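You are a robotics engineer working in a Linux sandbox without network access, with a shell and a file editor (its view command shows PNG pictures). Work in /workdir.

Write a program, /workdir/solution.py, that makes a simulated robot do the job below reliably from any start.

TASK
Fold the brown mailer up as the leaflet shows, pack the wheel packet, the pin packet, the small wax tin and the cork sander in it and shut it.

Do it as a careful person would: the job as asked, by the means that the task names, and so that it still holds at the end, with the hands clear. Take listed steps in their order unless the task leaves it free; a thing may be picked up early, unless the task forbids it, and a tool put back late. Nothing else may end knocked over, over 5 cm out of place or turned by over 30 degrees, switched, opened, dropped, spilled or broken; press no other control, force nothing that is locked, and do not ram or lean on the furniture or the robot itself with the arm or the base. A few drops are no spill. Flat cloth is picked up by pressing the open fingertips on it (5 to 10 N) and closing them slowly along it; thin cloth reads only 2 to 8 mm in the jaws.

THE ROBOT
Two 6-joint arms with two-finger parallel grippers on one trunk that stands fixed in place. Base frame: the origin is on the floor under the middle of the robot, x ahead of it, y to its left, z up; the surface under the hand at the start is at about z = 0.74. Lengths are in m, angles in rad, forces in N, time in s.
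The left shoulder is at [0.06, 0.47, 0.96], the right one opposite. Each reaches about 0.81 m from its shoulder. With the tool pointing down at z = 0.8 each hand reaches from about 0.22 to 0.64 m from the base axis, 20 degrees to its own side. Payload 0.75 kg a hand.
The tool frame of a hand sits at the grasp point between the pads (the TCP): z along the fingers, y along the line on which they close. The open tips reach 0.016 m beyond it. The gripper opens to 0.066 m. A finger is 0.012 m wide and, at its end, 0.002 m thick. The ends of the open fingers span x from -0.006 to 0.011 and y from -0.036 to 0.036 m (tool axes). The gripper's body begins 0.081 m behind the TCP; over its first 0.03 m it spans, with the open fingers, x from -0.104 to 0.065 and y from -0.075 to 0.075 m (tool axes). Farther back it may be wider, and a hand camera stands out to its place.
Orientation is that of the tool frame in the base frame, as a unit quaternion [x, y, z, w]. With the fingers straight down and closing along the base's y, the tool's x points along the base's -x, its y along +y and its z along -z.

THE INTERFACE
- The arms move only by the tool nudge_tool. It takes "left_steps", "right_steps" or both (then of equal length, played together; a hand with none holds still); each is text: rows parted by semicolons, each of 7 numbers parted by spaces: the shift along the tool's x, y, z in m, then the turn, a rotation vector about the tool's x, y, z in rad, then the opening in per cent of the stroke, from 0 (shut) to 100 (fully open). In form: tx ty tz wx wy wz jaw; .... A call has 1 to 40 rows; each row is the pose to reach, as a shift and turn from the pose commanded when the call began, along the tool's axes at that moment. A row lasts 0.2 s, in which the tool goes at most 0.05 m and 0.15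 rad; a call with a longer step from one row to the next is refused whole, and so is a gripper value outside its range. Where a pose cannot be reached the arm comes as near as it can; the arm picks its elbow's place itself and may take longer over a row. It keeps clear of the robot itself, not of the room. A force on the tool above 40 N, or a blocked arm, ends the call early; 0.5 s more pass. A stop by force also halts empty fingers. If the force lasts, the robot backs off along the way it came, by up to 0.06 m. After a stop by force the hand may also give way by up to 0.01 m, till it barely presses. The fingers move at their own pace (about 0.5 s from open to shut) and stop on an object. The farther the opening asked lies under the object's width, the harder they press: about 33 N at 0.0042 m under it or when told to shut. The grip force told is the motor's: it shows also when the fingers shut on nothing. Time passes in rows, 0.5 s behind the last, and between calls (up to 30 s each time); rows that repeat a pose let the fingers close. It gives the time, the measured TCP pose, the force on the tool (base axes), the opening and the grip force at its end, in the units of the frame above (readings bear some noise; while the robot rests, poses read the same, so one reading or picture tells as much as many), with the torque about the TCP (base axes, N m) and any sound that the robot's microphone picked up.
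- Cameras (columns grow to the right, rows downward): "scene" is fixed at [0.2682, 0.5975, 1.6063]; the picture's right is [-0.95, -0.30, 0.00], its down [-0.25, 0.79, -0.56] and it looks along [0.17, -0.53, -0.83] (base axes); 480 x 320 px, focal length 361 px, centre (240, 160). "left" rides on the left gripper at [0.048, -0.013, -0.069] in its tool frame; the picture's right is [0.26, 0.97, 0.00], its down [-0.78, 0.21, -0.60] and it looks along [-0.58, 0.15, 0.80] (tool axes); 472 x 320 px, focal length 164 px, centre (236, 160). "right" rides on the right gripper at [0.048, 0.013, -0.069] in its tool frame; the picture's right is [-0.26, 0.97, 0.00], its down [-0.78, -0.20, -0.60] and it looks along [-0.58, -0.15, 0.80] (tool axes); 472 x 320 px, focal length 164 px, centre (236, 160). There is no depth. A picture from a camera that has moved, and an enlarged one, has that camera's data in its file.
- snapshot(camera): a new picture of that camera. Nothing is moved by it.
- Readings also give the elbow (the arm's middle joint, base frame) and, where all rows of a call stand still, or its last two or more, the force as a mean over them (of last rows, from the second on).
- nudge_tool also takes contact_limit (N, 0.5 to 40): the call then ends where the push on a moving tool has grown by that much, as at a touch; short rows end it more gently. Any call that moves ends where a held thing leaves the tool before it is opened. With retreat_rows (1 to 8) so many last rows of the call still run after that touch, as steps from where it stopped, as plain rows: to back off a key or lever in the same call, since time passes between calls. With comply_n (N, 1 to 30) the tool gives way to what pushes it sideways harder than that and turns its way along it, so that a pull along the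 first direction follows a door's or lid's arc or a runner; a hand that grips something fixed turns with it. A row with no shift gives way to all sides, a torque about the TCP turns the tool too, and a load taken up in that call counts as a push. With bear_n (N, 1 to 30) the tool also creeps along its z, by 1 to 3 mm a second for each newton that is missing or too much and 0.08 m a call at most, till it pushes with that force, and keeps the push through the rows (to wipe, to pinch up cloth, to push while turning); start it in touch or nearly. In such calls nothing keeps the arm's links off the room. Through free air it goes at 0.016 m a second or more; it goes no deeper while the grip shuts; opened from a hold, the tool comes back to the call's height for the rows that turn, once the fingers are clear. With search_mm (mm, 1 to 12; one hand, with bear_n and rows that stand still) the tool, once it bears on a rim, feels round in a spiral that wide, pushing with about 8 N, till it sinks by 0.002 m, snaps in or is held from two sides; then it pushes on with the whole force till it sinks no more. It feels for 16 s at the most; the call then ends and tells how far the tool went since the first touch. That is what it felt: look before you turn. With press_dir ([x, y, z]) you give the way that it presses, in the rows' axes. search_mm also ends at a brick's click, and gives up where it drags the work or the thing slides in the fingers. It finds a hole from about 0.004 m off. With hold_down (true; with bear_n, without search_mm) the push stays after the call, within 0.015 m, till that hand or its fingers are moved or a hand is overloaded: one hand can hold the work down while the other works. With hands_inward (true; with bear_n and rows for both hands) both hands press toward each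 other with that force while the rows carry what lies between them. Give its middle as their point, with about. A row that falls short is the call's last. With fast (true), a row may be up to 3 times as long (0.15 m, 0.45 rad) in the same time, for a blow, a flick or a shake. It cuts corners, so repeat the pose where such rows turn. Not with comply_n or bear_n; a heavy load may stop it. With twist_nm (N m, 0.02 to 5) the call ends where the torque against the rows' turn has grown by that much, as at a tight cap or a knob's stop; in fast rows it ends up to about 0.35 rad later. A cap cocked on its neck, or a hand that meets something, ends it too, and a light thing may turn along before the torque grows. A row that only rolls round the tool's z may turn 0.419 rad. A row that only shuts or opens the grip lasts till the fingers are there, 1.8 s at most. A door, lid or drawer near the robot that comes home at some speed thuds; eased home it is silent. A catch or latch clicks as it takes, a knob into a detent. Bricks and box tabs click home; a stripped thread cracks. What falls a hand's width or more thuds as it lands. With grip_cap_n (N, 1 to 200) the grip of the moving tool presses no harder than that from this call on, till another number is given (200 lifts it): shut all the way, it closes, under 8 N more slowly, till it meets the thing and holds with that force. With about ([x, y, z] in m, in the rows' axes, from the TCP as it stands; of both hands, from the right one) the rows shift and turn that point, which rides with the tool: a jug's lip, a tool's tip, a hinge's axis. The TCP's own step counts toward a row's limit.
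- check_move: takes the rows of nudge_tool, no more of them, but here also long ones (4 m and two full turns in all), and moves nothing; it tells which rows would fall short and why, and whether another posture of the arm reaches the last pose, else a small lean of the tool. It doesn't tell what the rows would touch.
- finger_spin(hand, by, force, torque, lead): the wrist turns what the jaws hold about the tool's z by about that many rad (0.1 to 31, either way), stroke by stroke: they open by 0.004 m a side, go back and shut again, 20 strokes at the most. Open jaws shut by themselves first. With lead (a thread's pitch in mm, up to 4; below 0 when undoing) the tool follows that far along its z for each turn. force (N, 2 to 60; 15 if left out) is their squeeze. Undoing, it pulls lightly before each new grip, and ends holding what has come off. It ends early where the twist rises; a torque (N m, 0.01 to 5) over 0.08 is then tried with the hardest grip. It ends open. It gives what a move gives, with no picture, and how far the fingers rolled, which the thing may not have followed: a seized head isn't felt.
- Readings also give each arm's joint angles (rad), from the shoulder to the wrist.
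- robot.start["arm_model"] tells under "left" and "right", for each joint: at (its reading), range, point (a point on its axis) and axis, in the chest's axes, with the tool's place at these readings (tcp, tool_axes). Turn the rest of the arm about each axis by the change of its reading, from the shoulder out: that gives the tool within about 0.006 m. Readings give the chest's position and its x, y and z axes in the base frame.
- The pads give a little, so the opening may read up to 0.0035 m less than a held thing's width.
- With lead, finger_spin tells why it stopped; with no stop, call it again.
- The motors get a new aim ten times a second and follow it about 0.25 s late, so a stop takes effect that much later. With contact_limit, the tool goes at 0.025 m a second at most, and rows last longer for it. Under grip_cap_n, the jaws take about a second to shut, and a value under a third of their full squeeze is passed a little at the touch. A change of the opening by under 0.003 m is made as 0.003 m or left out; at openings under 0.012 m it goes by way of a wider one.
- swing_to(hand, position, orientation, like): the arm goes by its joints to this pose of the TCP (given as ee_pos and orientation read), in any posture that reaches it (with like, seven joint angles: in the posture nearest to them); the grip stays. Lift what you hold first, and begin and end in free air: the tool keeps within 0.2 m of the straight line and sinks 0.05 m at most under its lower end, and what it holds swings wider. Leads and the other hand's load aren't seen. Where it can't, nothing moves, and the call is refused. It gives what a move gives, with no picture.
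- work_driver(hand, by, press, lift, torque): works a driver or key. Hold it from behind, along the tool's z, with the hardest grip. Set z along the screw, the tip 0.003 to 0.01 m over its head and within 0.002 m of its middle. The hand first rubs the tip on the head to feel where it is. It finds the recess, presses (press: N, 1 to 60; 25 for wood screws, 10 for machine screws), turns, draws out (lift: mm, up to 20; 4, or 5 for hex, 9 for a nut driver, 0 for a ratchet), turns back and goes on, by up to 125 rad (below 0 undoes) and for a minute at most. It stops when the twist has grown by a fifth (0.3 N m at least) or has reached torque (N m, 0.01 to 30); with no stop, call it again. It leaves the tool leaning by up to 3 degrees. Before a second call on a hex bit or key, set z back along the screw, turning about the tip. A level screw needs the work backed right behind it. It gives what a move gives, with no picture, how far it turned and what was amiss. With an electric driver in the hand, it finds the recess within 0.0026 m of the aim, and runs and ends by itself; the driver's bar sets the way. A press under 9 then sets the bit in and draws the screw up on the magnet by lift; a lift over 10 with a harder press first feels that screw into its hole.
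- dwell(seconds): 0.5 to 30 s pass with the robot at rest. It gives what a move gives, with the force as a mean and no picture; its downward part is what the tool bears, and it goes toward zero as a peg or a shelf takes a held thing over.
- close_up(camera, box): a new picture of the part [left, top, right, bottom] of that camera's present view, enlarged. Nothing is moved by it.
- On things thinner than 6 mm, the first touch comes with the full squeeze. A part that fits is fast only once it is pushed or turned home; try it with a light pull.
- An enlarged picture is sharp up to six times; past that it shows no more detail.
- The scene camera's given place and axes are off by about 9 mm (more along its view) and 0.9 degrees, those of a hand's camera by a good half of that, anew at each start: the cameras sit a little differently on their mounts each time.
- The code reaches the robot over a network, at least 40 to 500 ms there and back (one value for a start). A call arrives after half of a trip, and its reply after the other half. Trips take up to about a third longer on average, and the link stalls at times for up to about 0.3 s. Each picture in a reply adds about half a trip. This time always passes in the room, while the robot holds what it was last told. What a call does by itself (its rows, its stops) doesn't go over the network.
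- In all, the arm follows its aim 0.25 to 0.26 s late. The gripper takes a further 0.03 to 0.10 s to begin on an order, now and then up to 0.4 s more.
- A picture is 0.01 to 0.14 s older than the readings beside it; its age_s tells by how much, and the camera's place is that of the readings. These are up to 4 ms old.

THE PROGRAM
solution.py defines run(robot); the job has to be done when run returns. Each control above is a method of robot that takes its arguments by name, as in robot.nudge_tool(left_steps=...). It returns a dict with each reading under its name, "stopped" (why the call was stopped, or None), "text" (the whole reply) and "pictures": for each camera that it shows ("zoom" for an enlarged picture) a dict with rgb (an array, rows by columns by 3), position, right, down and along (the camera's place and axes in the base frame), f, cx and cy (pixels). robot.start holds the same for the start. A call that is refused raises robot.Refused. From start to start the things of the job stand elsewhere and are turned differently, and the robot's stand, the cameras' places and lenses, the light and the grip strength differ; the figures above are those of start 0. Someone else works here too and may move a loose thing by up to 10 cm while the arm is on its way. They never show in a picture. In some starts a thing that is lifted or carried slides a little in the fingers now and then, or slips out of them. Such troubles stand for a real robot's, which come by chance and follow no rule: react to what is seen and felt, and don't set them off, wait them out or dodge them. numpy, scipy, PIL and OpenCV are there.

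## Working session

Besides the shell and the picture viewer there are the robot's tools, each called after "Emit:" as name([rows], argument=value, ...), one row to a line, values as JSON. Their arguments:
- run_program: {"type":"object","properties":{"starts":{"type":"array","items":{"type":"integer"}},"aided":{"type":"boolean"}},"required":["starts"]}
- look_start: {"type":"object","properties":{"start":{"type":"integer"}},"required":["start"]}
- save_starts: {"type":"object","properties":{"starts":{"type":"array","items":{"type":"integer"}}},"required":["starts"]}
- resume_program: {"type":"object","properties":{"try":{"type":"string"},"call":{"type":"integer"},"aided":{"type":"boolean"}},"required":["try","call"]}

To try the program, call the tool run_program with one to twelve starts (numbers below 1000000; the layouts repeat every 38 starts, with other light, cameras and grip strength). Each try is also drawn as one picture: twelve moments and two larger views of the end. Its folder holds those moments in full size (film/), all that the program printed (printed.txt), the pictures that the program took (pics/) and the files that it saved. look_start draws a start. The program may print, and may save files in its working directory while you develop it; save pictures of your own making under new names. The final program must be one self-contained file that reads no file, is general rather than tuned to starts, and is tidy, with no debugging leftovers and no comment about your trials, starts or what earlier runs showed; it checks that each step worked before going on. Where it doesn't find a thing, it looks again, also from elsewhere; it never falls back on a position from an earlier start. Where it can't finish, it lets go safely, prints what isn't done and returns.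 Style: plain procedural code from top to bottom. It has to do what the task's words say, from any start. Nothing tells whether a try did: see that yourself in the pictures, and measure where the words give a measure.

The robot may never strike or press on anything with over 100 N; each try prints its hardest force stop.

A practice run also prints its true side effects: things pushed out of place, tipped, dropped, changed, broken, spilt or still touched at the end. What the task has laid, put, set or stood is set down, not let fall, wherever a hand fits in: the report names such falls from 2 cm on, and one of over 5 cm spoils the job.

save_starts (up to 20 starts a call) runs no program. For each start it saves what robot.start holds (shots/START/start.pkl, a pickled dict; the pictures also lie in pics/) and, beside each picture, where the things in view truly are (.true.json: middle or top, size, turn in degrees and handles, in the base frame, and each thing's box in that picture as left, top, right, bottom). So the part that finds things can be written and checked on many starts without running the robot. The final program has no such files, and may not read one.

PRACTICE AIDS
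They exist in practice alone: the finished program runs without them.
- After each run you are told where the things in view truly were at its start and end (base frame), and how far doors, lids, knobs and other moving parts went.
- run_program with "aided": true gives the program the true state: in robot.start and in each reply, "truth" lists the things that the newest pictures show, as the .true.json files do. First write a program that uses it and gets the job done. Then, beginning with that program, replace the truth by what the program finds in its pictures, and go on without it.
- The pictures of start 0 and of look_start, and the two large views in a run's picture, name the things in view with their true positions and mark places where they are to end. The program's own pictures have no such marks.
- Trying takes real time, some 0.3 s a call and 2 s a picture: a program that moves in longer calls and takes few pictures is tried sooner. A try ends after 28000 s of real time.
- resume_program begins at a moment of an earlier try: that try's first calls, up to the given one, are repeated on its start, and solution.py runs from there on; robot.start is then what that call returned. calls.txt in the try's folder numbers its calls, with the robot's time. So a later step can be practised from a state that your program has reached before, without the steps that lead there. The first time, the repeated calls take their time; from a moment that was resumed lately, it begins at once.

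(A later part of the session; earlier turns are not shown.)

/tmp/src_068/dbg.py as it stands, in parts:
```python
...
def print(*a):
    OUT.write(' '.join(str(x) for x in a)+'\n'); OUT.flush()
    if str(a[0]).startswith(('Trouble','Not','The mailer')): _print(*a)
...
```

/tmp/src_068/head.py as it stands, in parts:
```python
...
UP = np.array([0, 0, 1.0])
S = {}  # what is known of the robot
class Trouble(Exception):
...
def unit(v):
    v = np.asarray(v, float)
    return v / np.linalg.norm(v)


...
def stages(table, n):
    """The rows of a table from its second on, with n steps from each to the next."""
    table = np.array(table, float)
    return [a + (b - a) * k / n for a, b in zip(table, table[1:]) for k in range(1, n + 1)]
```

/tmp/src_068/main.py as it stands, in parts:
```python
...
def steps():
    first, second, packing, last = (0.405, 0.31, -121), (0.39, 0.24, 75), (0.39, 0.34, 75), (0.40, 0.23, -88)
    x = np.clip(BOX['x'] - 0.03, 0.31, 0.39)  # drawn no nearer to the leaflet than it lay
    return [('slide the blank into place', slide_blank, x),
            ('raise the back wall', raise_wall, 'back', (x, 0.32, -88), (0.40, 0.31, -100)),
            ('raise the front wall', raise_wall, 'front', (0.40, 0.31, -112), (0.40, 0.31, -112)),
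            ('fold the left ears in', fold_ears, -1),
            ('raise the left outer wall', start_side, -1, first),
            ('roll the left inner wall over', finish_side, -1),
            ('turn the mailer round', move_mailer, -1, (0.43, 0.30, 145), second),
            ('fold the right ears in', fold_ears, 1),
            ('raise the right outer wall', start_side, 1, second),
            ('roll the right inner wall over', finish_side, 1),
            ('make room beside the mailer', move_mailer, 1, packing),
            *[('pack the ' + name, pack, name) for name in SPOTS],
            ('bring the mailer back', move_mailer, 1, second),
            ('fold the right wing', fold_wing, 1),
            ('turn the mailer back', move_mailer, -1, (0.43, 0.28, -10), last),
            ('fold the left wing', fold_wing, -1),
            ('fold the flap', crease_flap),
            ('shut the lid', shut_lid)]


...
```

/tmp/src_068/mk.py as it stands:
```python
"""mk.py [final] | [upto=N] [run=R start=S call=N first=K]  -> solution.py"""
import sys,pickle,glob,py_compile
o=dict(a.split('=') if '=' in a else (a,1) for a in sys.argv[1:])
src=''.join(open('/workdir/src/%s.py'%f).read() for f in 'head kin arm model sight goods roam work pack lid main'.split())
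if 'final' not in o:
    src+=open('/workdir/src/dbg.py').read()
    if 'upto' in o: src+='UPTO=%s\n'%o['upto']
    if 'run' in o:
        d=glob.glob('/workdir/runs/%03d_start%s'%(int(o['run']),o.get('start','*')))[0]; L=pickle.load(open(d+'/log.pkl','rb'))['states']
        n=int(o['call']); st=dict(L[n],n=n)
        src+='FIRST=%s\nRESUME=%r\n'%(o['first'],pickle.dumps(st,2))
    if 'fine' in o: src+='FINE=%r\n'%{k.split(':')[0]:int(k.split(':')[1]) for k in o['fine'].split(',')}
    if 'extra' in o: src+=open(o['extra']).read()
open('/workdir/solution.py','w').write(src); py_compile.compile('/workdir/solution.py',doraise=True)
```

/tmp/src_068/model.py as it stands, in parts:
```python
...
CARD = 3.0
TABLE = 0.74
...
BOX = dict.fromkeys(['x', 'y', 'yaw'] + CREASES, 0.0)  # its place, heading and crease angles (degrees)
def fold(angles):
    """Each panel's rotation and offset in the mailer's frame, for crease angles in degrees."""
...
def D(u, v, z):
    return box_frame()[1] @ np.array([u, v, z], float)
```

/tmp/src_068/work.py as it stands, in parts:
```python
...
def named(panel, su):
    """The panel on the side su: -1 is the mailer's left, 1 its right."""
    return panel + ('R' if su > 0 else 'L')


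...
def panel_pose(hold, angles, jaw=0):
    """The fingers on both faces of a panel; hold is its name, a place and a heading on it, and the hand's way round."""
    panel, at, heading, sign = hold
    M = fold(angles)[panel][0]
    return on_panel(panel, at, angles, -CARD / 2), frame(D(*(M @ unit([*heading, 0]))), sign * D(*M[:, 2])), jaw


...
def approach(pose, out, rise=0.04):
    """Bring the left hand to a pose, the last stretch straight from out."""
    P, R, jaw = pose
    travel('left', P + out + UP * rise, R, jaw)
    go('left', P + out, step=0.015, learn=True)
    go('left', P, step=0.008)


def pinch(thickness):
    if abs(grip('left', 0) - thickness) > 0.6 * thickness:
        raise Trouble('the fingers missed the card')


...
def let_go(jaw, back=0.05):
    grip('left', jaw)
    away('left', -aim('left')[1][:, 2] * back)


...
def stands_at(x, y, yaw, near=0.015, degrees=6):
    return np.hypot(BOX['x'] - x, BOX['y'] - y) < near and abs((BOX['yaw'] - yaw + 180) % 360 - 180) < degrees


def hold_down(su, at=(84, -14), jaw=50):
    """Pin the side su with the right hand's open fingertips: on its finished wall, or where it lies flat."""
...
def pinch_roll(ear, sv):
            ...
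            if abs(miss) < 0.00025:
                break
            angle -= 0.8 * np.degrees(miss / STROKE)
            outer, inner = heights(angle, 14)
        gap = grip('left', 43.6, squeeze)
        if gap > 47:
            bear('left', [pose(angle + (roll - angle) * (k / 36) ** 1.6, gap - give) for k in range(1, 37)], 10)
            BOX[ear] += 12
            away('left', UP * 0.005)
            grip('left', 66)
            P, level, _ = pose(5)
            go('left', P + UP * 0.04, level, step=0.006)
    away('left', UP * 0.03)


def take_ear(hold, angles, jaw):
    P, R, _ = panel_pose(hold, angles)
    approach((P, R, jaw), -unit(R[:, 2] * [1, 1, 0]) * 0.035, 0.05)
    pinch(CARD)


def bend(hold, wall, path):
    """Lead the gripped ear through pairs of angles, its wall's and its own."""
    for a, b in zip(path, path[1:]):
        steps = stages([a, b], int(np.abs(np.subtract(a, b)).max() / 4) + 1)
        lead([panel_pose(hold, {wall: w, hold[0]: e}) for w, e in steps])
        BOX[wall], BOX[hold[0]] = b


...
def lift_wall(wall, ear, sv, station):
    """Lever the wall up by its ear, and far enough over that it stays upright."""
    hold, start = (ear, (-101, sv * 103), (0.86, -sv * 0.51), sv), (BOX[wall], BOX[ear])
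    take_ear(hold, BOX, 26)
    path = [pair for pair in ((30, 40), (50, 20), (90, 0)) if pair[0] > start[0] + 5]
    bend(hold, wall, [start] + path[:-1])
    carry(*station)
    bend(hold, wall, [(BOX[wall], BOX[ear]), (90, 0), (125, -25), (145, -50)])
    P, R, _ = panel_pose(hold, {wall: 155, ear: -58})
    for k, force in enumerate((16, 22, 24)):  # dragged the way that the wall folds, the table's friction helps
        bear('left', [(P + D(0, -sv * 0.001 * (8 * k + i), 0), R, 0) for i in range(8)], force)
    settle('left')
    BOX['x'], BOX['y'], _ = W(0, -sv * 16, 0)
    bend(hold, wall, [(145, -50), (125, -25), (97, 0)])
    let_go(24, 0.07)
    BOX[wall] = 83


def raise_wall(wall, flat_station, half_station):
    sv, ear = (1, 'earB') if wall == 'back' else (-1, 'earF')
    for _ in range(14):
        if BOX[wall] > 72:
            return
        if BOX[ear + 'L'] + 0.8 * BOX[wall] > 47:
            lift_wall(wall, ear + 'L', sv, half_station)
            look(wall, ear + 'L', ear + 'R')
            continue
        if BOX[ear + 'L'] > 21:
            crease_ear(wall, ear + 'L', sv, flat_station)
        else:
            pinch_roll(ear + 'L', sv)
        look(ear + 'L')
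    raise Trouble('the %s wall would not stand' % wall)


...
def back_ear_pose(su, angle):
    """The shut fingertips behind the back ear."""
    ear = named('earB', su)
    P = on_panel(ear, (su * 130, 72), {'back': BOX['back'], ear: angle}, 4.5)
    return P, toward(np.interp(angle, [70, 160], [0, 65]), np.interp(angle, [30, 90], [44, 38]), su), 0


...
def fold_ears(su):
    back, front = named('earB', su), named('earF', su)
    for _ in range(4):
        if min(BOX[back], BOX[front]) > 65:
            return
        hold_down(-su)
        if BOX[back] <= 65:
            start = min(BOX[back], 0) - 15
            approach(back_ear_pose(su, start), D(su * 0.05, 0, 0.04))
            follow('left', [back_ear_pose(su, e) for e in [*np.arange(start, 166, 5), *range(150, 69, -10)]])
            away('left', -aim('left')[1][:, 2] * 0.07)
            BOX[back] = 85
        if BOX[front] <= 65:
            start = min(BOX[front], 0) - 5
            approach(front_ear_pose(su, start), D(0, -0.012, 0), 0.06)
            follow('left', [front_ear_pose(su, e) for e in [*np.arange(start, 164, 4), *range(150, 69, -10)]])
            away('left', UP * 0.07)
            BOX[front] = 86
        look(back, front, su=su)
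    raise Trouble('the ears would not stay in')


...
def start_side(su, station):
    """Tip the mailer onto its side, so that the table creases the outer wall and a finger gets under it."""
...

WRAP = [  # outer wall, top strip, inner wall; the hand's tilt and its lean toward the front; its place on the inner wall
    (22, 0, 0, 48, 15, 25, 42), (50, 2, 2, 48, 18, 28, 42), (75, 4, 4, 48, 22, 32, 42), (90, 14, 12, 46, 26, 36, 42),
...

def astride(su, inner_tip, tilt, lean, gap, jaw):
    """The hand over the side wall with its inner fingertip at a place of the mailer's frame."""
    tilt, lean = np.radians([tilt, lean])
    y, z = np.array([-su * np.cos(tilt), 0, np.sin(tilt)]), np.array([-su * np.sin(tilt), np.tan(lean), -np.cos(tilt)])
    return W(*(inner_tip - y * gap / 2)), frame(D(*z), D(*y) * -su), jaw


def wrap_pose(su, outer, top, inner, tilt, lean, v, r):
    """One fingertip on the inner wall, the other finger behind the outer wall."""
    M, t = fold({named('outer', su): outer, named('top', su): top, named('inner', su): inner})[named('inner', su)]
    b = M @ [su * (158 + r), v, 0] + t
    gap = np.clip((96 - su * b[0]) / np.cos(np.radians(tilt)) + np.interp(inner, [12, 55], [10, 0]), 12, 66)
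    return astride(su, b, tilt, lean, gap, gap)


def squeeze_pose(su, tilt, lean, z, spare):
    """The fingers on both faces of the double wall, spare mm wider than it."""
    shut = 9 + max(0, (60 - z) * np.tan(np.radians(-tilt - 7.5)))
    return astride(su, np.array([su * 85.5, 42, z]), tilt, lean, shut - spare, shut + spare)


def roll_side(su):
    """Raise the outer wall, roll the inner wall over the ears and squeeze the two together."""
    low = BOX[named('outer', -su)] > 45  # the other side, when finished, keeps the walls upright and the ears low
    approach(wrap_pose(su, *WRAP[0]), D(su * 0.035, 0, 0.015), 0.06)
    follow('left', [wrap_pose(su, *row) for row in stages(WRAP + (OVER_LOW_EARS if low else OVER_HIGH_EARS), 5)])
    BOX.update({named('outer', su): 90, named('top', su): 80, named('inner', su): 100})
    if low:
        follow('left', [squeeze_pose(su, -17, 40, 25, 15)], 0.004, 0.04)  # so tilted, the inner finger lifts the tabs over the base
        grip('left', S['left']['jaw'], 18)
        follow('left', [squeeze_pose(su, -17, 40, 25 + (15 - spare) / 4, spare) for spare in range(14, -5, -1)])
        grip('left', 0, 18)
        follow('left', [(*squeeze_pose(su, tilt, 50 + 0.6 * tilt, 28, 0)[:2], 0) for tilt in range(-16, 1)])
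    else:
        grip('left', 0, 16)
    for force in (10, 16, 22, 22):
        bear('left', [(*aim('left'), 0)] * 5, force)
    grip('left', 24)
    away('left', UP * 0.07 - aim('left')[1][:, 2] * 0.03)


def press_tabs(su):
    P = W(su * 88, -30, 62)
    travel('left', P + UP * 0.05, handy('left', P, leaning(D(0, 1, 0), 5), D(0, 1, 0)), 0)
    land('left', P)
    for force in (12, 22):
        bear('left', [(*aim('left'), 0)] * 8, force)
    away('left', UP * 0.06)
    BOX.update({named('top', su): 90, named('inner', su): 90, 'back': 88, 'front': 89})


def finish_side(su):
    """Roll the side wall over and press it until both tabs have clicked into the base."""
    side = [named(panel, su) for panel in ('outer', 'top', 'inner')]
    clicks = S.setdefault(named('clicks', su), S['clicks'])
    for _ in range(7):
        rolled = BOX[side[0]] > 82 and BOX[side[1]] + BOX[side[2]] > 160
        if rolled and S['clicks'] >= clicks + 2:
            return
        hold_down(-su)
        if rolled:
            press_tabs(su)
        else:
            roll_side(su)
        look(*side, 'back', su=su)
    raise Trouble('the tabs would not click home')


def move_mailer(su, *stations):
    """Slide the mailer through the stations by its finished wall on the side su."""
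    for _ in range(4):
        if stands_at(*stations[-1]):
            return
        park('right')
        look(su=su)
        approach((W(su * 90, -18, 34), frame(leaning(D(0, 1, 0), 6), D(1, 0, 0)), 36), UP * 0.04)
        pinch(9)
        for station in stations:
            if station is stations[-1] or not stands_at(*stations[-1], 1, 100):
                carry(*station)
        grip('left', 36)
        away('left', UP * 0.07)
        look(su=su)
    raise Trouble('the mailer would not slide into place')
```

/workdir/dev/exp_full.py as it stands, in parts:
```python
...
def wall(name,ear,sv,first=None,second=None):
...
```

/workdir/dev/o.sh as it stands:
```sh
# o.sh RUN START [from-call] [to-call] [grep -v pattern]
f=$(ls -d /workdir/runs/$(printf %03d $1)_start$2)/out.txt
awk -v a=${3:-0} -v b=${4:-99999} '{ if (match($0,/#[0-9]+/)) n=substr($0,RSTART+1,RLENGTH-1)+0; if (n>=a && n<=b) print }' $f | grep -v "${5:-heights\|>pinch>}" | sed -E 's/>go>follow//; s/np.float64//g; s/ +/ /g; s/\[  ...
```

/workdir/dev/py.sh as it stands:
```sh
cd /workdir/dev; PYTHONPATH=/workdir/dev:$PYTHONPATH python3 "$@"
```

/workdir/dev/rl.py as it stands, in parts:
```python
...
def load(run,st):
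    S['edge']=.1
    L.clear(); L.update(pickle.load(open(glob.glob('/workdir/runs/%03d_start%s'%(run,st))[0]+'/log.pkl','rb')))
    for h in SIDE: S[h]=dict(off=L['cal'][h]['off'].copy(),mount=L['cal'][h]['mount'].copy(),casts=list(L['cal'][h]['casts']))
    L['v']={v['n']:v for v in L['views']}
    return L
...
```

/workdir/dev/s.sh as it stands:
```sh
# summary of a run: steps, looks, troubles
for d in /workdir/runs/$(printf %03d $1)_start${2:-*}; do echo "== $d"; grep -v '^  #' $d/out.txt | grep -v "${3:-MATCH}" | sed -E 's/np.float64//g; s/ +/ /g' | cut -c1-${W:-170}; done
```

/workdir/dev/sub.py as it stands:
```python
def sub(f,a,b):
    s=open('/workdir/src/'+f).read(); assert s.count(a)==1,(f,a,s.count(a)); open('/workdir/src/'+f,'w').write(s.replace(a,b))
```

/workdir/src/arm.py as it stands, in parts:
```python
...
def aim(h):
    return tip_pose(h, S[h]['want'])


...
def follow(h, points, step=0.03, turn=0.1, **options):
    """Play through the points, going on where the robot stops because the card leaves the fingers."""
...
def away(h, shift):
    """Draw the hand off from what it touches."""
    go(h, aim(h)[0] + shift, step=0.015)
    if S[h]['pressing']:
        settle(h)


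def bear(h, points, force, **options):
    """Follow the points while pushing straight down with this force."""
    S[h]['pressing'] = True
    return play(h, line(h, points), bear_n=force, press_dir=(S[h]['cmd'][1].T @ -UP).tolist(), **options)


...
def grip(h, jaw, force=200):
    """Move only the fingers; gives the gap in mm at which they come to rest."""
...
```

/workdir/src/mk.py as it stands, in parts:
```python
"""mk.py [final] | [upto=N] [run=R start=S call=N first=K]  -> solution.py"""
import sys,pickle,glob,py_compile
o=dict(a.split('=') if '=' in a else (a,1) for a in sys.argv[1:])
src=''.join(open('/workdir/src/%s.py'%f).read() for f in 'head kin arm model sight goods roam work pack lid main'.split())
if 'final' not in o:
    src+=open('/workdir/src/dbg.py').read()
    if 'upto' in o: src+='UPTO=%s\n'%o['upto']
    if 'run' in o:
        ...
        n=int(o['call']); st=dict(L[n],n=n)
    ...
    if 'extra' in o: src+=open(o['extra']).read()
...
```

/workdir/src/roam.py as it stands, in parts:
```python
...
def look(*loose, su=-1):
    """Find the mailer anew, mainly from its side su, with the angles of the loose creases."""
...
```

```bash
cd /workdir; cat > /tmp/e.py <<'E'
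from sub import sub
sub('work.py','''    P, R, _ = panel_pose(hold, angles)
    approach((P, R, jaw), -unit(R[:, 2] * [1, 1, 0]) * 0.035, 0.05)''','''    P, R, _ = panel_pose(hold, angles)
    P[2] = max(P[2], TABLE + 0.009 + jaw / 2000 * abs(R[2, 1]))  # the lower finger must not skim the table
    approach((P, R, jaw), -unit(R[:, 2] * [1, 1, 0]) * 0.035, 0.05)''')
sub('work.py','(ear, (-101, sv * 103), (0.86','(ear, (-105, sv * 102.5), (0.86')
sub('work.py','take_ear(hold, BOX, 26)','take_ear(hold, BOX, 22)')
sub('work.py',"""            away('left', UP * 0.005)
            grip('left', 66)""","""            away('left', UP * 0.008)
            grip('left', 66)""")
sub('work.py',"""            approach(back_ear_pose(su, start), D(su * 0.05, 0, 0.04))""","""            approach(back_ear_pose(su, start), D(su * 0.05, -0.05 * np.tan(np.radians(start)), 0.04))""")
s=open('/workdir/src/work.py').read()
a=s.index('WRAP = ['); b=s.index('def astride(')
s=s[:a]+'''def set_upright(su):
    """Bring the back wall upright by its ear, so that the ear lies low enough for the side wall to roll over it."""
    hold = named('earB', su), (su * 118, 97), (-su * 0.55, -0.83), -su
    P, R, _ = panel_pose(hold, BOX)
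    approach((P, R, 30), -R[:, 2] * 0.04)
    pinch(CARD)
    bend(hold, 'back', [(BOX['back'], BOX[hold[0]]), (96, 88), (90, 88)])
    let_go(24)


WRAP = [  # outer wall, top strip, inner wall; the hand's tilt and its lean toward the front; its place on the inner wall
    (22, 0, 0, 48, 15, 25, 42), (50, 2, 2, 48, 18, 28, 42), (75, 4, 4, 48, 22, 32, 42), (90, 14, 12, 46, 26, 36, 42),
    (90, 45, 12, 40, 32, 40, 42), (90, 65, 12, 32, 38, 42, 42), (90, 90, 15, 18, 42, 42, 40), (90, 90, 45, 2, 45, 42, 38)]


'''+s[b:]
a=s.index('def wrap_pose('); b=s.index('def squeeze_pose(')
s=s[:a]+'''def wrap_pose(su, outer, top, inner, tilt, lean, v, r):
    """One fingertip on the inner wall, the other finger behind the outer wall."""
    side = [named(panel, su) for panel in ('outer', 'top', 'inner')]
    curl = max(0, BOX[side[1]] + BOX[side[2]] - 12 - top - inner)  # left by an earlier roll
    outer = max(outer, BOX[side[0]] - 15)
    M, t = fold(dict(zip(side, (outer, top, inner + curl))))[side[2]]
    b = M @ [su * (158 + r), v, 0] + t
    gap = (96 + 58 * np.cos(np.radians(outer)) - su * b[0]) / np.cos(np.radians(tilt)) + np.interp(inner, [12, 55], [10, 0])
    return astride(su, b, tilt, lean, np.clip(gap, 12, 66), np.clip(gap, 12, 66))


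'''+s[b:]
a=s.index('def roll_side('); b=s.index('def press_tabs(')
s=s[:a]+'''def roll_side(su):
    """Raise the outer wall, roll the inner wall over the ears and squeeze the two together."""
    approach(wrap_pose(su, *WRAP[0]), D(su * 0.035, 0, 0.015), 0.06)
    follow('left', [wrap_pose(su, *row) for row in stages(WRAP, 5)])
    BOX.update({named('outer', su): 90, named('top', su): 80, named('inner', su): 100})
    follow('left', [squeeze_pose(su, -10, 45, 25, 15)], 0.004, 0.04)
    grip('left', S['left']['jaw'], 20)
    follow('left', [squeeze_pose(su, -10, 45, 25 + (15 - spare) / 4, spare) for spare in range(14, -5, -1)])
    grip('left', 0, 20)
    for tilts in (range(-9, 9), range(7, -1, -1)):  # rocking the hand lifts the tabs over the base
        follow('left', [(*squeeze_pose(su, tilt, min(50, 50 + tilt / 2), 28, 0)[:2], 0) for tilt in tilts])
    for force in (10, 16, 22, 22):
        bear('left', [(*aim('left'), 0)] * 5, force)
    grip('left', 24)
    away('left', UP * 0.07 - aim('left')[1][:, 2] * 0.03)


'''+s[b:]
a=s.index('def finish_side('); b=s.index('def move_mailer(')
s=s[:a]+'''def finish_side(su, station):
    """Roll the side wall over and press it until both tabs have clicked into the base."""
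    side = [named(panel, su) for panel in ('outer', 'top', 'inner')]
    clicks = S.setdefault(named('clicks', su), S['clicks'])
    for _ in range(7):
        rolled = BOX[side[0]] > 82 and BOX[side[1]] + BOX[side[2]] > 160
        if rolled and S['clicks'] >= clicks + 2:
            return
        if not rolled and not stands_at(*station, 0.025, 9):
            start_side(su, station)
        hold_down(-su)
        if rolled:
            press_tabs(su)
        else:
            if BOX['back'] < 84:
                set_upright(su)
            roll_side(su)
        look(side[0], side[2], su=su)
    raise Trouble('the tabs would not click home')


'''+s[b:]
open('/workdir/src/work.py','w').write(s)
sub('main.py','finish_side, -1)','finish_side, -1, first)')
sub('main.py','finish_side, 1)','finish_side, 1, second)')
sub('main.py','(0.405, 0.31, -121)','(0.41, 0.31, -124)')
E
dev/py.sh /tmp/e.py; python3 src/mk.py upto=10; HIT=1 python3 src/mock.py 36 | cut -c1-200;  python3 src/mk.py upto=5
```

```text
   158 left raise_wall>lift_wall>bear f+/wingL=3 [0.4 0.4 0.8] [-0.1  0.4  2.1  0.8  0.8 -0.6]
   159 left raise_wall>lift_wall>bear f+/wingL=0 [0.4 0.4 0.8] [-0.1  0.4  2.1  0.8  0.7 -0.7]
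   251 left raise_wall>lift_wall>bear cam/wingL=0 [0.4 0.4 0.8] [-0.   0.6  1.7  0.4  1.2  2.2]
   279 left fold_ears>approach>travel leaflet [0.6 0.5 0.8] [-0.2  1.   0.9  0.6  1.7  0.9]
   280 left fold_ears>approach>go leaflet [0.6 0.5 0.8] [-0.2  1.1  0.9  0.6  1.7  0.9]
   282 left fold_ears f+/earBL=2 leaflet [0.5 0.4 0.8] [0.  0.5 2.2 1.4 0.5 0.8]
   350 left finish_side>roll_side>approach>go leaflet [0.6 0.5 0.8] [-0.3  1.1  0.9  0.7  1.7  2.2]
   353 left finish_side>roll_side f-/outerL=0 f-/topL=0 f-/earFL=0 f-/earBL=0 f-/innerL=3 [0.5 0.4 0.8] [ 0.2  0.5  2.3  2.7  0.5 -0.1]
   355 left finish_side>roll_side f-/outerL=0 f-/topL=0 f-/earBL=1 f-/innerL=5 f+/innerL=0 f+/earBL=2 [0.5 0.4 0.8] [ 0.1  0.5  2.3  2.7  0.5 -0. ]
   358 left finish_side>roll_side f-/outerL=0 f-/topL=0 f+/innerL=0 f-/earFL=0 f-/earBL=0 f+/topL=0 f+/earBL=0 f+/outerL=0 [0.5 0.4 0.8] [-0.   0.5  2.3  2.2  0.7  0.6]
   359 left finish_side>roll_side f+/outerL=0 f+/topL=0 f+/innerL=0 f-/earFL=1 f+/earBL=0 f-/outerL=0 f-/earBL=0 [0.5 0.4 0.8] [0.1 0.5 2.3 2.4 0.6 0.3]
   360 left finish_side>roll_side>bear f-/outerL=0 f+/topL=0 f+/innerL=0 f-/earFL=0 f-/earBL=0 [0.5 0.4 0.8] [0.1 0.5 2.3 2.4 0.6 0.3]
   361 left finish_side>roll_side>bear f-/outerL=0 f+/topL=0 f+/innerL=0 f-/earFL=2 f-/earBL=0 [0.5 0.4 0.8] [0.1 0.5 2.3 2.4 0.6 0.3]
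   431 left fold_ears>approach>go f-/earBR=2 [0.4 0.4 0.8] [-0.2  0.6  2.1  0.8  1.   0.5]
   432 left fold_ears f-/earBR=3 f+/earBR=3 [0.4 0.3 0.8] [0.3 0.7 1.6 0.4 1.4 0.4]
   492 left finish_side>roll_side f+/earBR=3 [0.4 0.3 0.8] [0.4 0.8 1.4 0.1 1.7 0.1]
   493 left finish_side>roll_side f+/outerR=0 f+/topR=0 f+/earBR=0 f+/innerR=3 f+/earFR=2 [0.4 0.3 0.8] [ 0.4  0.9  1.4 -0.   1.7  0.2]
   495 left finish_side>roll_side f+/outerR=0 f+/topR=0 f+/innerR=3 f+/earBR=0 f-/innerR=0 [0.4 0.3 0.8] [ 0.4  0.8  1.4 -0.   1.7  0.2]
   498 left finish_side>roll_side f+/outerR=0 f+/topR=0 f+/innerR=0 f+/earFR=0 f+/earBR=0 f-/innerR=0 f-/topR=0 [0.4 0.3 0.8] [ 0.3  0.9  1.4  0.1  1.7 -0. ]
   499 left finish_side>roll_side f+/outerR=0 f-/topR=0 f-/innerR=0 f+/earFR=0 f+/earBR=0 f+/topR=0 [0.4 0.3 0.8] [0.4 0.9 1.3 0.1 1.8 0.1]
   500 left finish_side>roll_side>bear f+/outerR=0 f+/topR=0 f-/innerR=0 f+/earFR=0 f+/earBR=0 [0.4 0.3 0.8] [0.4 0.9 1.3 0.1 1.8 0.1]
   The mailer is folded, packed and shut.
ok 36 536 calls 66 pics 995 s 9 cpu
```

```bash
cd /workdir; python3 - <<'E'
import json,glob
names={}
for s in range(38):
    th={}
    for c in ('scene','left','right'):
        for t in json.load(open(f'shots/{s}/pics/000_{c}.true.json'))['things']: th[t['name']]=t
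    for n in th: names[n]=names.get(n,0)+1
    L=[t for n,t in th.items() if 'leaf' in n]
    if L and s%2==0: t=L[0]; print(s,t.get('centre'),t.get('size'),t.get('yaw'))
print({k:v for k,v in names.items() if 'mailer ' not in k})
E
```

```text
{'brown mailer': 38, 'wheel packet': 38, 'pin packet': 38, 'small wax tin': 38, 'cork sander': 38, 'goods board': 33}
```

Emit:
run_program(starts=[28,36], aided=true)

```text
start 28: the program ran to its end; ended at 674 s after 345 calls; force stops 0; side effects: none; picture: runs/069_start28/film.png
truly, at the start (base frame, m): brown mailer middle [0.343, 0.082, 0.741], turned -127.0 degrees; wheel packet middle [0.423, -0.213, 0.765], turned -54.0 degrees; brown mailer inside top [0.346, 0.08, 0.743], turned -127.0 degrees; pin packet middle [0.369, -0.259, 0.765], turned -41.0 degrees; small wax tin middle [0.36, -0.143, 0.765], turned -138.0 degrees; cork sander middle [0.307, -0.191, 0.765], turned -60.0 degrees; goods board middle [0.366, -0.2, 0.748], turned -138.0 degrees; brown mailer back wall middle [0.412, 0.031, 0.741], turned to -0.0 degrees (shut 90.0, open 0.0); brown mailer right lid wing middle [0.419, -0.102, 0.741], turned to 0.0 degrees (shut 90.0, open 0.0); brown mailer front wall middle [0.275, 0.133, 0.741], turned to 0.0 degrees (shut 90.0, open 0.0); brown mailer right outer wall middle [0.27, -0.016, 0.741], turned to -0.0 degrees (shut 90.0, open 0.0); brown mailer right back ear middle [0.342, -0.06, 0.741], turned to 0.0 degrees (shut 90.0, open 0.0); brown mailer left outer wall middle [0.416, 0.18, 0.741], turned to -0.0 degrees (shut 90.0, open 0.0); brown mailer right wall top middle [0.251, -0.042, 0.741], turned to 0.0 degrees (shut 90.0, open 0.0); brown mailer left back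 ear middle [0.479, 0.124, 0.741], turned to 0.0 degrees (shut 90.0, open 0.0); brown mailer lid middle [0.479, -0.019, 0.741], turned to -0.0 degrees (shut 90.0, open 0.0)
truly, at the end (base frame, m): brown mailer middle [0.416, 0.31, 0.741], turned -124.0 degrees; wheel packet middle [0.423, -0.213, 0.765], turned -54.0 degrees; brown mailer inside top [0.419, 0.308, 0.743], turned -124.0 degrees; pin packet middle [0.369, -0.259, 0.765], turned -41.0 degrees; small wax tin middle [0.36, -0.143, 0.765], turned -138.0 degrees; cork sander middle [0.307, -0.191, 0.765], turned -60.0 degrees; goods board middle [0.366, -0.2, 0.748], turned -138.0 degrees; brown mailer left front ear middle [0.442, 0.407, 0.77], turned to 78.2 degrees (shut 90.0, open 0.0); brown mailer left inner wall middle [0.516, 0.458, 0.78], turned to 0.9 degrees (shut 90.0, open 0.0); brown mailer left wall top middle [0.5, 0.434, 0.767], turned to 0.8 degrees (shut 90.0, open 0.0); brown mailer front wall middle [0.368, 0.342, 0.77], turned to 88.0 degrees (shut 90.0, open 0.0); brown mailer left lid wing middle [0.532, 0.356, 0.855], turned to 1.4 degrees (shut 90.0, open 0.0); brown mailer left outer wall middle [0.483, 0.41, 0.753], turned to 24.0 degrees (shut 90.0, open 0.0); brown mailer left back ear middle [0.498, 0.368, 0.772], turned to 81.4 degrees (shut 90.0, open 0.0); brown mailer tuck flap middle [0.483, 0.265, 0.933], turned to -0.0 degrees (shut 90.0, open 0.0); brown mailer lid middle [0.475, 0.271, 0.854], turned to 0.1 degrees (shut 90.0, open 0.0)
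truly, parts that move: brown mailer back wall turns from 90 (shut) to 0 (open) degrees: -0 at the start, -0.3 to 154.2 on the way, 82.7 at the end; brown mailer right lid wing turns from 90 (shut) to 0 (open) degrees: 0 at the start, 0 to 0.2 on the way, 0.1 at the end; brown mailer front wall turns from 90 (shut) to 0 (open) degrees: 0 at the start, 0 to 157.5 on the way, 88 at the end; brown mailer right outer wall turns from 90 (shut) to 0 (open) degrees: -0 at the start, -0 to 3.4 on the way, 0.5 at the end; brown mailer right back ear turns from 90 (shut) to 0 (open) degrees: 0 at the start, -22.8 to 0.8 on the way, -21.3 at the end; brown mailer left outer wall turns from 90 (shut) to 0 (open) degrees: -0 at the start, -2.2 to 75.2 on the way, 24 at the end; brown mailer right wall top turns from 90 (shut) to 0 (open) degrees: 0 at the start, -0.3 to 0.4 on the way, 0 at the end; brown mailer left back ear turns from 90 (shut) to 0 (open) degrees: 0 at the start, -52.6 to 147.2 on the way, 81.4 at the end
The mailer is folded, packed and shut.

start 36: the program ran to its end; ended at 702 s after 340 calls; force stops 0; side effects: none; picture: runs/069_start36/film.png
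truly, at the start (base frame, m): brown mailer middle [0.33, 0.13, 0.741], turned -84.0 degrees; wheel packet middle [0.423, -0.206, 0.765], turned -6.0 degrees; brown mailer inside top [0.334, 0.13, 0.743], turned -84.0 degrees; pin packet middle [0.421, -0.278, 0.765], turned 7.0 degrees; small wax tin middle [0.329, -0.206, 0.765], turned -90.0 degrees; cork sander middle [0.329, -0.278, 0.765], turned -12.0 degrees; goods board middle [0.375, -0.24, 0.748], turned -90.0 degrees; brown mailer right outer wall middle [0.343, 0.008, 0.741], turned to -0.0 degrees (shut 90.0, open 0.0); brown mailer right back ear middle [0.426, 0.024, 0.741], turned to 0.0 degrees (shut 90.0, open 0.0); brown mailer back wall middle [0.416, 0.139, 0.741], turned to -0.0 degrees (shut 90.0, open 0.0); brown mailer right wall top middle [0.346, -0.024, 0.741], turned to 0.0 degrees (shut 90.0, open 0.0); brown mailer right front ear middle [0.258, 0.007, 0.741], turned to -0.0 degrees (shut 90.0, open 0.0); brown mailer front wall middle [0.246, 0.121, 0.741], turned to 0.0 degrees (shut 90.0, open 0.0); brown mailer right inner wall middle [0.35, -0.056, 0.741], turned to 0.0 degrees (shut 90.0, open 0.0); brown mailer right lid wing middle [0.51, 0.045, 0.741], turned to 0.0 degrees (shut 90.0, open 0.0); brown mailer lid middle [0.499, 0.147, 0.741], turned to -0.0 degrees (shut 90.0, open 0.0)
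truly, at the end (base frame, m): brown mailer middle [0.415, 0.299, 0.741], turned -124.0 degrees; wheel packet middle [0.423, -0.206, 0.765], turned -6.0 degrees; brown mailer inside top [0.418, 0.296, 0.743], turned -124.0 degrees; pin packet middle [0.421, -0.278, 0.765], turned 7.0 degrees; small wax tin middle [0.329, -0.206, 0.765], turned -90.0 degrees; cork sander middle [0.329, -0.278, 0.765], turned -12.0 degrees; goods board middle [0.375, -0.24, 0.748], turned -90.0 degrees; brown mailer left front ear middle [0.441, 0.395, 0.77], turned to 80.1 degrees (shut 90.0, open 0.0); brown mailer left inner wall middle [0.515, 0.445, 0.782], turned to 1.1 degrees (shut 90.0, open 0.0); brown mailer left wall top middle [0.499, 0.422, 0.768], turned to 1.0 degrees (shut 90.0, open 0.0); brown mailer front wall middle [0.368, 0.331, 0.77], turned to 88.6 degrees (shut 90.0, open 0.0); brown mailer left outer wall middle [0.483, 0.397, 0.754], turned to 25.1 degrees (shut 90.0, open 0.0); brown mailer left back ear middle [0.504, 0.352, 0.776], turned to 79.2 degrees (shut 90.0, open 0.0); brown mailer left lid wing middle [0.558, 0.325, 0.846], turned to -14.7 degrees (shut 90.0, open 0.0); brown mailer lid middle [0.495, 0.243, 0.847], turned to -0.2 degrees (shut 90.0, open 0.0); brown mailer tuck flap middle [0.519, 0.227, 0.921], turned to -0.0 degrees (shut 90.0, open 0.0)
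truly, parts that move: brown mailer right outer wall turns from 90 (shut) to 0 (open) degrees: -0 at the start, -0 to 4.5 on the way, 0.6 at the end; brown mailer right back ear turns from 90 (shut) to 0 (open) degrees: 0 at the start, -5.2 to 0.7 on the way, -3.4 at the end; brown mailer back wall turns from 90 (shut) to 0 (open) degrees: -0 at the start, -0.5 to 144.6 on the way, 68.7 at the end; brown mailer right wall top turns from 90 (shut) to 0 (open) degrees: 0 at the start, -0.3 to 0.4 on the way, 0.4 at the end; brown mailer right front ear turns from 90 (shut) to 0 (open) degrees: -0 at the start, -61.5 to 0.5 on the way, -30.2 at the end; brown mailer front wall turns from 90 (shut) to 0 (open) degrees: 0 at the start, 0 to 157.6 on the way, 88.6 at the end; brown mailer right inner wall turns from 90 (shut) to 0 (open) degrees: 0 at the start, 0 to 0.4 on the way, 0.2 at the end; brown mailer right lid wing turns from 90 (shut) to 0 (open) degrees: 0 at the start, 0 to 0.8 on the way, 0.7 at the end
The mailer is folded, packed and shut.
```

```bash
cd /workdir; W=140 dev/s.sh 69; W=150 dev/o.sh 69 36 150 185;  W=150 dev/o.sh 69 36 275 340; grep -n "wingL" runs/069_start36/out.txt | cut -c1-160
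```

```text
== /workdir/runs/069_start28
#59 CAL 0.343 0.082 -126.5 | box 0 -0 -0 y-1 t0 [-0.5 -0. -0.3 1.5 1. 1.9] [-0.2 0.2 -0.3 0.9 -0.7 1.4]
#59 STEP slide_blank 0.3130761078759122
#75 LOOK ok (464, 1) 0.347 0.297 -119.4 | box -0 1 1 y0 t0 
#91 LOOK ok (472, 2) 0.307 0.327 -90.6 | box 0 1 1 y-0 t0 
#91 STEP raise_wall back ((0.3130761078759122), 0.32, -88) (0.4, 0.31, -100)
#118 LOOK ok (566, 3) 0.314 0.328 -90.9 | box 1 0 1 y-0 t0 earBL=16(15)
#144 LOOK ok (539, 4) 0.314 0.326 -90.1 | box -0 1 1 y0 t0 earBL=28(27)
#160 LOOK ok (537, 33) 0.312 0.321 -88.7 | box -0 0 1 y-0 t0 earBL=60(59)
#186 LOOK ok (659, 31) 0.376 0.317 -107.0 | box -0 1 -0 y0 t0 back=90(89) earBR=-23 earBL=7(7)
#186 STEP raise_wall front (0.4, 0.31, -112) (0.4, 0.31, -112)
#211 LOOK ok (698, 8) 0.373 0.317 -107.0 | box -1 1 -0 y0 t0 earFL=11(13)
#239 LOOK ok (687, 6) 0.371 0.318 -106.1 | box -0 1 -0 y0 t0 earFL=26(26)
#255 LOOK ok (680, 4) 0.402 0.310 -112.3 | box -1 0 -0 y0 t0 earFL=59(59)
#280 LOOK ok (940, 2) 0.413 0.306 -114.1 | box -1 -0 -0 y0 t0 front=91(92) earFR=-30 earFL=-2(-2)
#280 STEP fold_ears -1
#297 LOOK ok (911, 5) 0.417 0.315 -113.9 | box -1 0 1 y-0 t0 
#315 LOOK ok (982, 21) 0.420 0.309 -115.0 | box -1 0 1 y0 t0 earFL=80 earBL=82
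#315 STEP start_side -1 (0.41, 0.31, -124)
#324 LOOK ok (994, 20) 0.416 0.299 -114.8 | box -2 -1 1 y-0 t1 
#342 LOOK ok (971, 43) 0.415 0.309 -123.8 | box -1 0 -0 y-0 t0 outerL=26(24)
The mailer is folded, packed and shut.
== /workdir/runs/069_start36
#60 CAL 0.329 0.135 -83.6 | box 5 -0 -0 y-0 t0 [ 1.5 0.3 -0.1 -6.6 1.3 0.6] [-0.4 -0.1 0.2 2.1 -1. 0.1]
#60 STEP slide_blank 0.31
#77 LOOK ok (450, 7) 0.305 0.307 -88.4 | box 6 2 1 y-1 t0 
#77 STEP raise_wall back ((0.31), 0.32, -88) (0.4, 0.31, -100)
#107 LOOK ok (511, 0) 0.307 0.306 -87.9 | box 7 2 1 y-1 t0 earBL=14(16)
#137 LOOK ok (511, 2) 0.307 0.305 -88.1 | box 7 2 -0 y-1 t0 earBL=29(30)
#153 LOOK ok (536, 21) 0.311 0.317 -88.2 | box 7 2 1 y-1 t0 earBL=59(60)
#179 LOOK ok (684, 14) 0.373 0.315 -106.1 | box 7 5 -0 y-1 t0 back=79(80) earBR=-4 earBL=9(6) wingL=-6(-14)
#179 STEP raise_wall front (0.4, 0.31, -112) (0.4, 0.31, -112)
#206 LOOK ok (674, 12) 0.374 0.315 -105.6 | box 8 4 -0 y-0 t0 earFL=14(15)
#235 LOOK ok (689, 11) 0.374 0.313 -104.5 | box 7 5 1 y-0 t0 earFL=25(25)
#251 LOOK ok (704, 10) 0.401 0.310 -111.4 | box 7 6 -0 y-1 t0 earFL=60(60)
#276 LOOK ok (850, 40) 0.410 0.305 -115.3 | box 7 7 -0 y-1 t0 front=93(92) earFR=-29 earFL=-3(-4)
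#276 STEP fold_ears -1
#292 LOOK ok (840, 42) 0.414 0.313 -115.2 | box 6 7 1 y-1 t0 
#310 LOOK ok (852, 21) 0.417 0.312 -116.3 | box 7 6 1 y-1 t0 earFL=80 earBL=81
#310 STEP start_side -1 (0.41, 0.31, -124)
#319 LOOK ok (844, 15) 0.413 0.306 -115.9 | box 7 6 -0 y-0 t0 
#337 LOOK ok (907, 30) 0.412 0.308 -124.0 | box 6 7 -0 y-0 t0 outerL=23(25)
The mailer is folded, packed and shut.
#153 LOOK ok (536, 21) 0.311 0.317 -88.2 | box 7 2 1 y-1 t0 earBL=59(60)
 #156 lift_wall>take_ear>approach l [-120.3 128.2 14.4] F1,-5,2 g22.1 | box 7 2 1 y-1 t0 
 #157 lift_wall>take_ear>approach l [-98.2 103.1 18.2] F-1,6,-3 g22.1 | box 7 2 1 y-1 t0 
 #160 lift_wall>bend>lead l [-101.8 92.2 36.6] F0,5,-2 g2.5 | box 10 -1 4 y-1 t3 earBL=41 back=20 front=3 
 #161 lift_wall>bend>lead l [-104.4 83.6 39.3] F1,-4,3 g4.5 | box 8 -10 5 y-2 t4 earBL=22 back=27 
 #162 lift_wall>carry l [-75.6 190.1 39.4] F1,-7,3 g4.6 | box 12 75 5 y-16 t4 
 #163 lift_wall>bend>lead l [-105.5 56.7 52.5] F-2,6,-2 g6.3 | box -8 -37 4 y-13 t4 earBL=13 back=58 
 #164 lift_wall>bend>lead l [-104.2 36.4 50.2] F-4,4,0 g5.2 | box -7 -44 -0 y-16 t0 earBL=-15 back=95 front=1 
 #165 lift_wall>bend>lead l [-101.8 27.8 50.2] F-5,2,8 g3.6 | box -6 -44 -0 y-16 t0 earBL=-41 wingL=-6 back=114 
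 #166 lift_wall>bear l [-99.2 20.6 46.8] F-2,0,17 g4.8 | box 6 -27 -0 y-9 t0 earBL=-45 wingL=-18 back=128 lid=-4 
 #167 lift_wall>bear l [-99.4 14.9 42. ] F-2,0,19 g3.4 | box 5 -29 1 y-10 t0 earBL=-47 wingL=-24 back=137 lid=-10 
 #168 lift_wall>bear l [-100.2 11. 37.8] F-2,1,21 g2.5 | box 2 -31 1 y-12 t0 wingL=-33 back=144 lid=-6 
 #170 lift_wall>bend>lead l [-104.1 36.8 41.6] F2,-3,2 g2.0 | box -21 -43 2 y-32 t1 earBL=1 wingL=-14 back=120 lid=-1 
 #171 lift_wall>bend>lead l [-105. 51.7 50.2] F-2,3,3 g2.1 | box 10 -5 21 y-8 t8 earBL=5 topL=6 innerL=2 back=99 
 #172 lift_wall>let_go>grip l [-105.3 51. 49.1] F-1,2,1 g24.1 | box 7 -7 -0 y-7 t0 topL=1 back=84 
 #173 lift_wall>let_go>away l [-167.5 48.7 86.5] F0,0,-3 g24.1 | box 7 -7 -0 y-7 t0 back=80 
#179 LOOK ok (684, 14) 0.373 0.315 -106.1 | box 7 5 -0 y-1 t0 back=79(80) earBR=-4 earBL=9(6) wingL=-6(-14)
#179 STEP raise_wall front (0.4, 0.31, -112) (0.4, 0.31, -112)
 #181 pinch_roll>grip l [-114. -80.8 62.2] F-2,4,-2 g65.9 | box 7 5 -0 y-1 t0 
#276 LOOK ok (850, 40) 0.410 0.305 -115.3 | box 7 7 -0 y-1 t0 front=93(92) earFR=-29 earFL=-3(-4)
#276 STEP fold_ears -1
 #278 hold_down>travel r [219.4 0.3 63.7] F8,0,1 g65.9 | box 7 7 -0 y-1 t0 earBR=-5 
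 #286 hold_down>bear r [179.9 -0. 7.6] F7,0,14 g65.9 | box -1 6 1 y-1 t0 
#292 LOOK ok (840, 42) 0.414 0.313 -115.2 | box 6 7 1 y-1 t0 
 #294 approach l [-176. 90.1 48.7] F7,-9,1 g0.0 | box 6 7 1 y-1 t0 
 #295 approach l [-126.9 78.2 15.3] F-5,8,-3 g0.0 | box 6 7 1 y-1 t0 
 #296 follow l [-61.4 37.6 25.4] F2,-4,3 g0.0 | box 6 7 1 y-1 t0 earBL=144 back=67 
 #297 follow l [-108.6 27.9 27.3] F4,-6,1 g0.0 | box 6 7 1 y-1 t0 earBL=80 
 #298 away l [-155.5 29.3 85. ] F1,-1,-3 g0.0 | box 6 7 1 y-1 t0 
 #300 approach l [-86.8 -79.8 39.3] F0,1,2 g58.1 | box 6 7 1 y-1 t0 
 #301 approach l [-89.5 -65. 40.8] F1,-5,1 g58.2 | box 6 7 1 y-1 t0 
 #302 follow l [-64.2 -45.7 41. ] F-2,4,-2 g21.4 | box 6 10 1 y-2 t0 earFL=150 front=88 
 #303 follow l [-83.6 -46. 40.2] F-1,5,-2 g59.4 | box 6 10 -0 y-2 t0 earFL=81 front=86 
 #304 away l [-85.6 -44.6 111.4] F0,0,-4 g59.4 | box 6 10 -0 y-2 t0 
#310 LOOK ok (852, 21) 0.417 0.312 -116.3 | box 7 6 1 y-1 t0 earFL=80 earBL=81
#310 STEP start_side -1 (0.41, 0.31, -124)
 #311 park>away r [199.1 1.1 24.3] F-8,0,-3 g65.9 | box 14 5 -0 y0 t0 
#319 LOOK ok (844, 15) 0.413 0.306 -115.9 | box 7 6 -0 y-0 t0 
 #322 approach l [56.6 -61.1 73.6] F0,1,1 g40.0 | box 7 6 -0 y-0 t0 
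 #323 approach l [29.4 -59.7 44.5] F1,1,2 g40.0 | box 7 6 -0 y-0 t0 
 #324 pinch>grip l [28.1 -59.3 43.1] F1,1,2 g2.7 | box 7 6 -0 y-0 t0 
 #325 pinch>grip l [28. -59.3 43. ] F2,2,5 g2.7 | box 7 6 -0 y-0 t0 
 #326 lead l [-115.9 -55.3 132.7] F4,-5,3 g2.7 | box -74 12 96 y-6 t75 earFL=87 outerL=70 topL=3 
 #327 lead l [32.6 -54.7 48.2] F-2,-5,3 g2.7 | box 6 10 8 y-0 t5 outerR=4 earFL=80 
 #328 lead l [33. -52.9 47.4] F-1,-4,3 g2.7 | box 7 11 6 y-0 t4 front=88 earBR=-3 
 #329 carry l [21.6 -63.3 47.4] F2,4,-2 g2.7 | box 6 4 5 y-8 t2 outerR=2 
 #330 let_go>grip l [32. -54.5 47.7] F1,4,-3 g25.6 | box 6 10 -0 y0 t0 outerR=1 
 #331 let_go>away l [65.3 -52. 87.2] F0,0,-3 g25.6 | box 6 10 -0 y0 t0 
 #332 look>gaze>travel l [-38.2 -119.9 222.6] F-1,4,1 g65.7 | box 6 10 -0 y0 t0 topL=1 outerL=25 
#337 LOOK ok (907, 30) 0.412 0.308 -124.0 | box 6 7 -0 y-0 t0 outerL=23(25)
The mailer is folded, packed and shut.
55:  #165 lift_wall>bend>lead l [-101.8   27.8   50.2] F-5,2,8 g3.6 | box -6 -44 -0 y-16 t0 earBL=-41 wingL=-6 back=114 
56:  #166 lift_wall>bear l [-99.2  20.6  46.8] F-2,0,17 g4.8 | box 6 -27 -0 y-9 t0 earBL=-45 wingL=-18 back=128 lid=-4 
57:  #167 lift_wall>bear l [-99.4  14.9  42. ] F-2,0,19 g3.4 | box 5 -29 1 y-10 t0 earBL=-47 wingL=-24 back=137 lid=-10 
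58:  #168 lift_wall>bear l [-100.2   11.    37.8] F-2,1,21 g2.5 | box 2 -31 1 y-12 t0 wingL=-33 back=144 lid=-6 
59:  #170 lift_wall>bend>lead l [-104.1   36.8   41.6] F2,-3,2 g2.0 | box -21 -43 2 y-32 t1 earBL=1 wingL=-14 back=120 lid=-1 
63:#179 LOOK ok (684, 14) 0.373 0.315 -106.1 | box 7 5 -0 y-1 t0 back=79(80) earBR=-4 earBL=9(6) wingL=-6(-14)
```

```bash
cd /workdir; cat > /tmp/e.py <<'E'
from sub import sub
sub('work.py','''    for _ in range(14):
        if BOX[wall] > 72:
            return
        if BOX[ear + 'L'] + 0.8 * BOX[wall] > 47:
            lift_wall(wall, ear + 'L', sv, half_station)
''','''    enough = 87
    for _ in range(16):
        if BOX[wall] > enough:
            return
        if BOX[ear + 'L'] + 0.8 * BOX[wall] > 47 or BOX[wall] > 45:
            lift_wall(wall, ear + 'L', sv, half_station)
            enough -= 2.5
''')
E
dev/py.sh /tmp/e.py; python3 src/mk.py run=69 start=28 call=342 first=5 upto=6 fine=roll_side:5,set_upright:4
```

```text
(no output)
```

Emit:
resume_program(try="069_start28", call=342, aided=true)

```text
start 28: the program ran to its end; ended at 1164 s after 278 calls; force stops 3, the hardest at 48 N; side effects: none; picture: runs/070_start28/film.png
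truly, at the start (base frame, m): brown mailer middle [0.343, 0.082, 0.741], turned -127.0 degrees; wheel packet middle [0.423, -0.213, 0.765], turned -54.0 degrees; brown mailer inside top [0.346, 0.08, 0.743], turned -127.0 degrees; pin packet middle [0.369, -0.259, 0.765], turned -41.0 degrees; small wax tin middle [0.36, -0.143, 0.765], turned -138.0 degrees; cork sander middle [0.307, -0.191, 0.765], turned -60.0 degrees; goods board middle [0.366, -0.2, 0.748], turned -138.0 degrees; brown mailer back wall middle [0.412, 0.031, 0.741], turned to -0.0 degrees (shut 90.0, open 0.0); brown mailer right lid wing middle [0.419, -0.102, 0.741], turned to 0.0 degrees (shut 90.0, open 0.0); brown mailer front wall middle [0.275, 0.133, 0.741], turned to 0.0 degrees (shut 90.0, open 0.0); brown mailer right outer wall middle [0.27, -0.016, 0.741], turned to -0.0 degrees (shut 90.0, open 0.0); brown mailer right back ear middle [0.342, -0.06, 0.741], turned to 0.0 degrees (shut 90.0, open 0.0); brown mailer left outer wall middle [0.416, 0.18, 0.741], turned to -0.0 degrees (shut 90.0, open 0.0); brown mailer right wall top middle [0.251, -0.042, 0.741], turned to 0.0 degrees (shut 90.0, open 0.0); brown mailer left back ear middle [0.479, 0.124, 0.741], turned to 0.0 degrees (shut 90.0, open 0.0); brown mailer lid middle [0.479, -0.019, 0.741], turned to -0.0 degrees (shut 90.0, open 0.0)
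truly, at the end (base frame, m): brown mailer middle [0.426, 0.28, 0.742], turned -134.0 degrees; wheel packet middle [0.423, -0.213, 0.765], turned -54.0 degrees; brown mailer inside top [0.429, 0.278, 0.743], turned -134.0 degrees; pin packet middle [0.369, -0.259, 0.765], turned -41.0 degrees; small wax tin middle [0.36, -0.143, 0.765], turned -138.0 degrees; cork sander middle [0.307, -0.191, 0.765], turned -60.0 degrees; goods board middle [0.366, -0.2, 0.748], turned -138.0 degrees; brown mailer left wall top middle [0.489, 0.345, 0.8], turned to 87.0 degrees (shut 90.0, open 0.0); brown mailer front wall middle [0.385, 0.32, 0.77], turned to 89.7 degrees (shut 90.0, open 0.0); brown mailer left outer wall middle [0.491, 0.347, 0.771], turned to 89.5 degrees (shut 90.0, open 0.0); brown mailer left inner wall middle [0.486, 0.342, 0.771], turned to 92.3 degrees (shut 90.0, open 0.0); brown mailer left lid wing middle [0.54, 0.314, 0.855], turned to 1.0 degrees (shut 90.0, open 0.0); brown mailer tuck flap middle [0.469, 0.238, 0.935], turned to -0.0 degrees (shut 90.0, open 0.0); brown mailer lid middle [0.468, 0.239, 0.854], turned to 0.1 degrees (shut 90.0, open 0.0); brown mailer right front ear middle [0.299, 0.249, 0.769], turned to -29.7 degrees (shut 90.0, open 0.0); brown mailer back wall middle [0.467, 0.241, 0.771], turned to 88.8 degrees (shut 90.0, open 0.0)
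truly, parts that move: brown mailer back wall turns from 90 (shut) to 0 (open) degrees: -0 at the start, -0.3 to 154.2 on the way, 88.8 at the end; brown mailer right lid wing turns from 90 (shut) to 0 (open) degrees: 0 at the start, 0 to 0.2 on the way, 0.1 at the end; brown mailer front wall turns from 90 (shut) to 0 (open) degrees: 0 at the start, 0 to 157.5 on the way, 89.7 at the end; brown mailer right outer wall turns from 90 (shut) to 0 (open) degrees: -0 at the start, -7.8 to 3.4 on the way, 0 at the end; brown mailer right back ear turns from 90 (shut) to 0 (open) degrees: 0 at the start, -22.8 to 0.8 on the way, -21.2 at the end; brown mailer left outer wall turns from 90 (shut) to 0 (open) degrees: -0 at the start, -2.2 to 90.6 on the way, 89.5 at the end; brown mailer right wall top turns from 90 (shut) to 0 (open) degrees: 0 at the start, -0.6 to 2.2 on the way, -0.1 at the end; brown mailer left back ear turns from 90 (shut) to 0 (open) degrees: 0 at the start, -52.6 to 147.2 on the way, 89.5 at the end
Trouble: stopped in row 5 (left hand): the force on the tool passed its limit at 46 N (the readings are from after the stop); the commanded pose is now the measured one
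Trouble: stopped in row 5 (left hand): the force on the tool passed its limit at 44 N (the readings are from after the stop); the commanded pose is now the measured one
Trouble: stopped in row 5 (left hand): the force on the tool passed its limit at 48 N (the readings are from after the stop); the commanded pose is now the measured one
Not done: roll the left inner wall over
```

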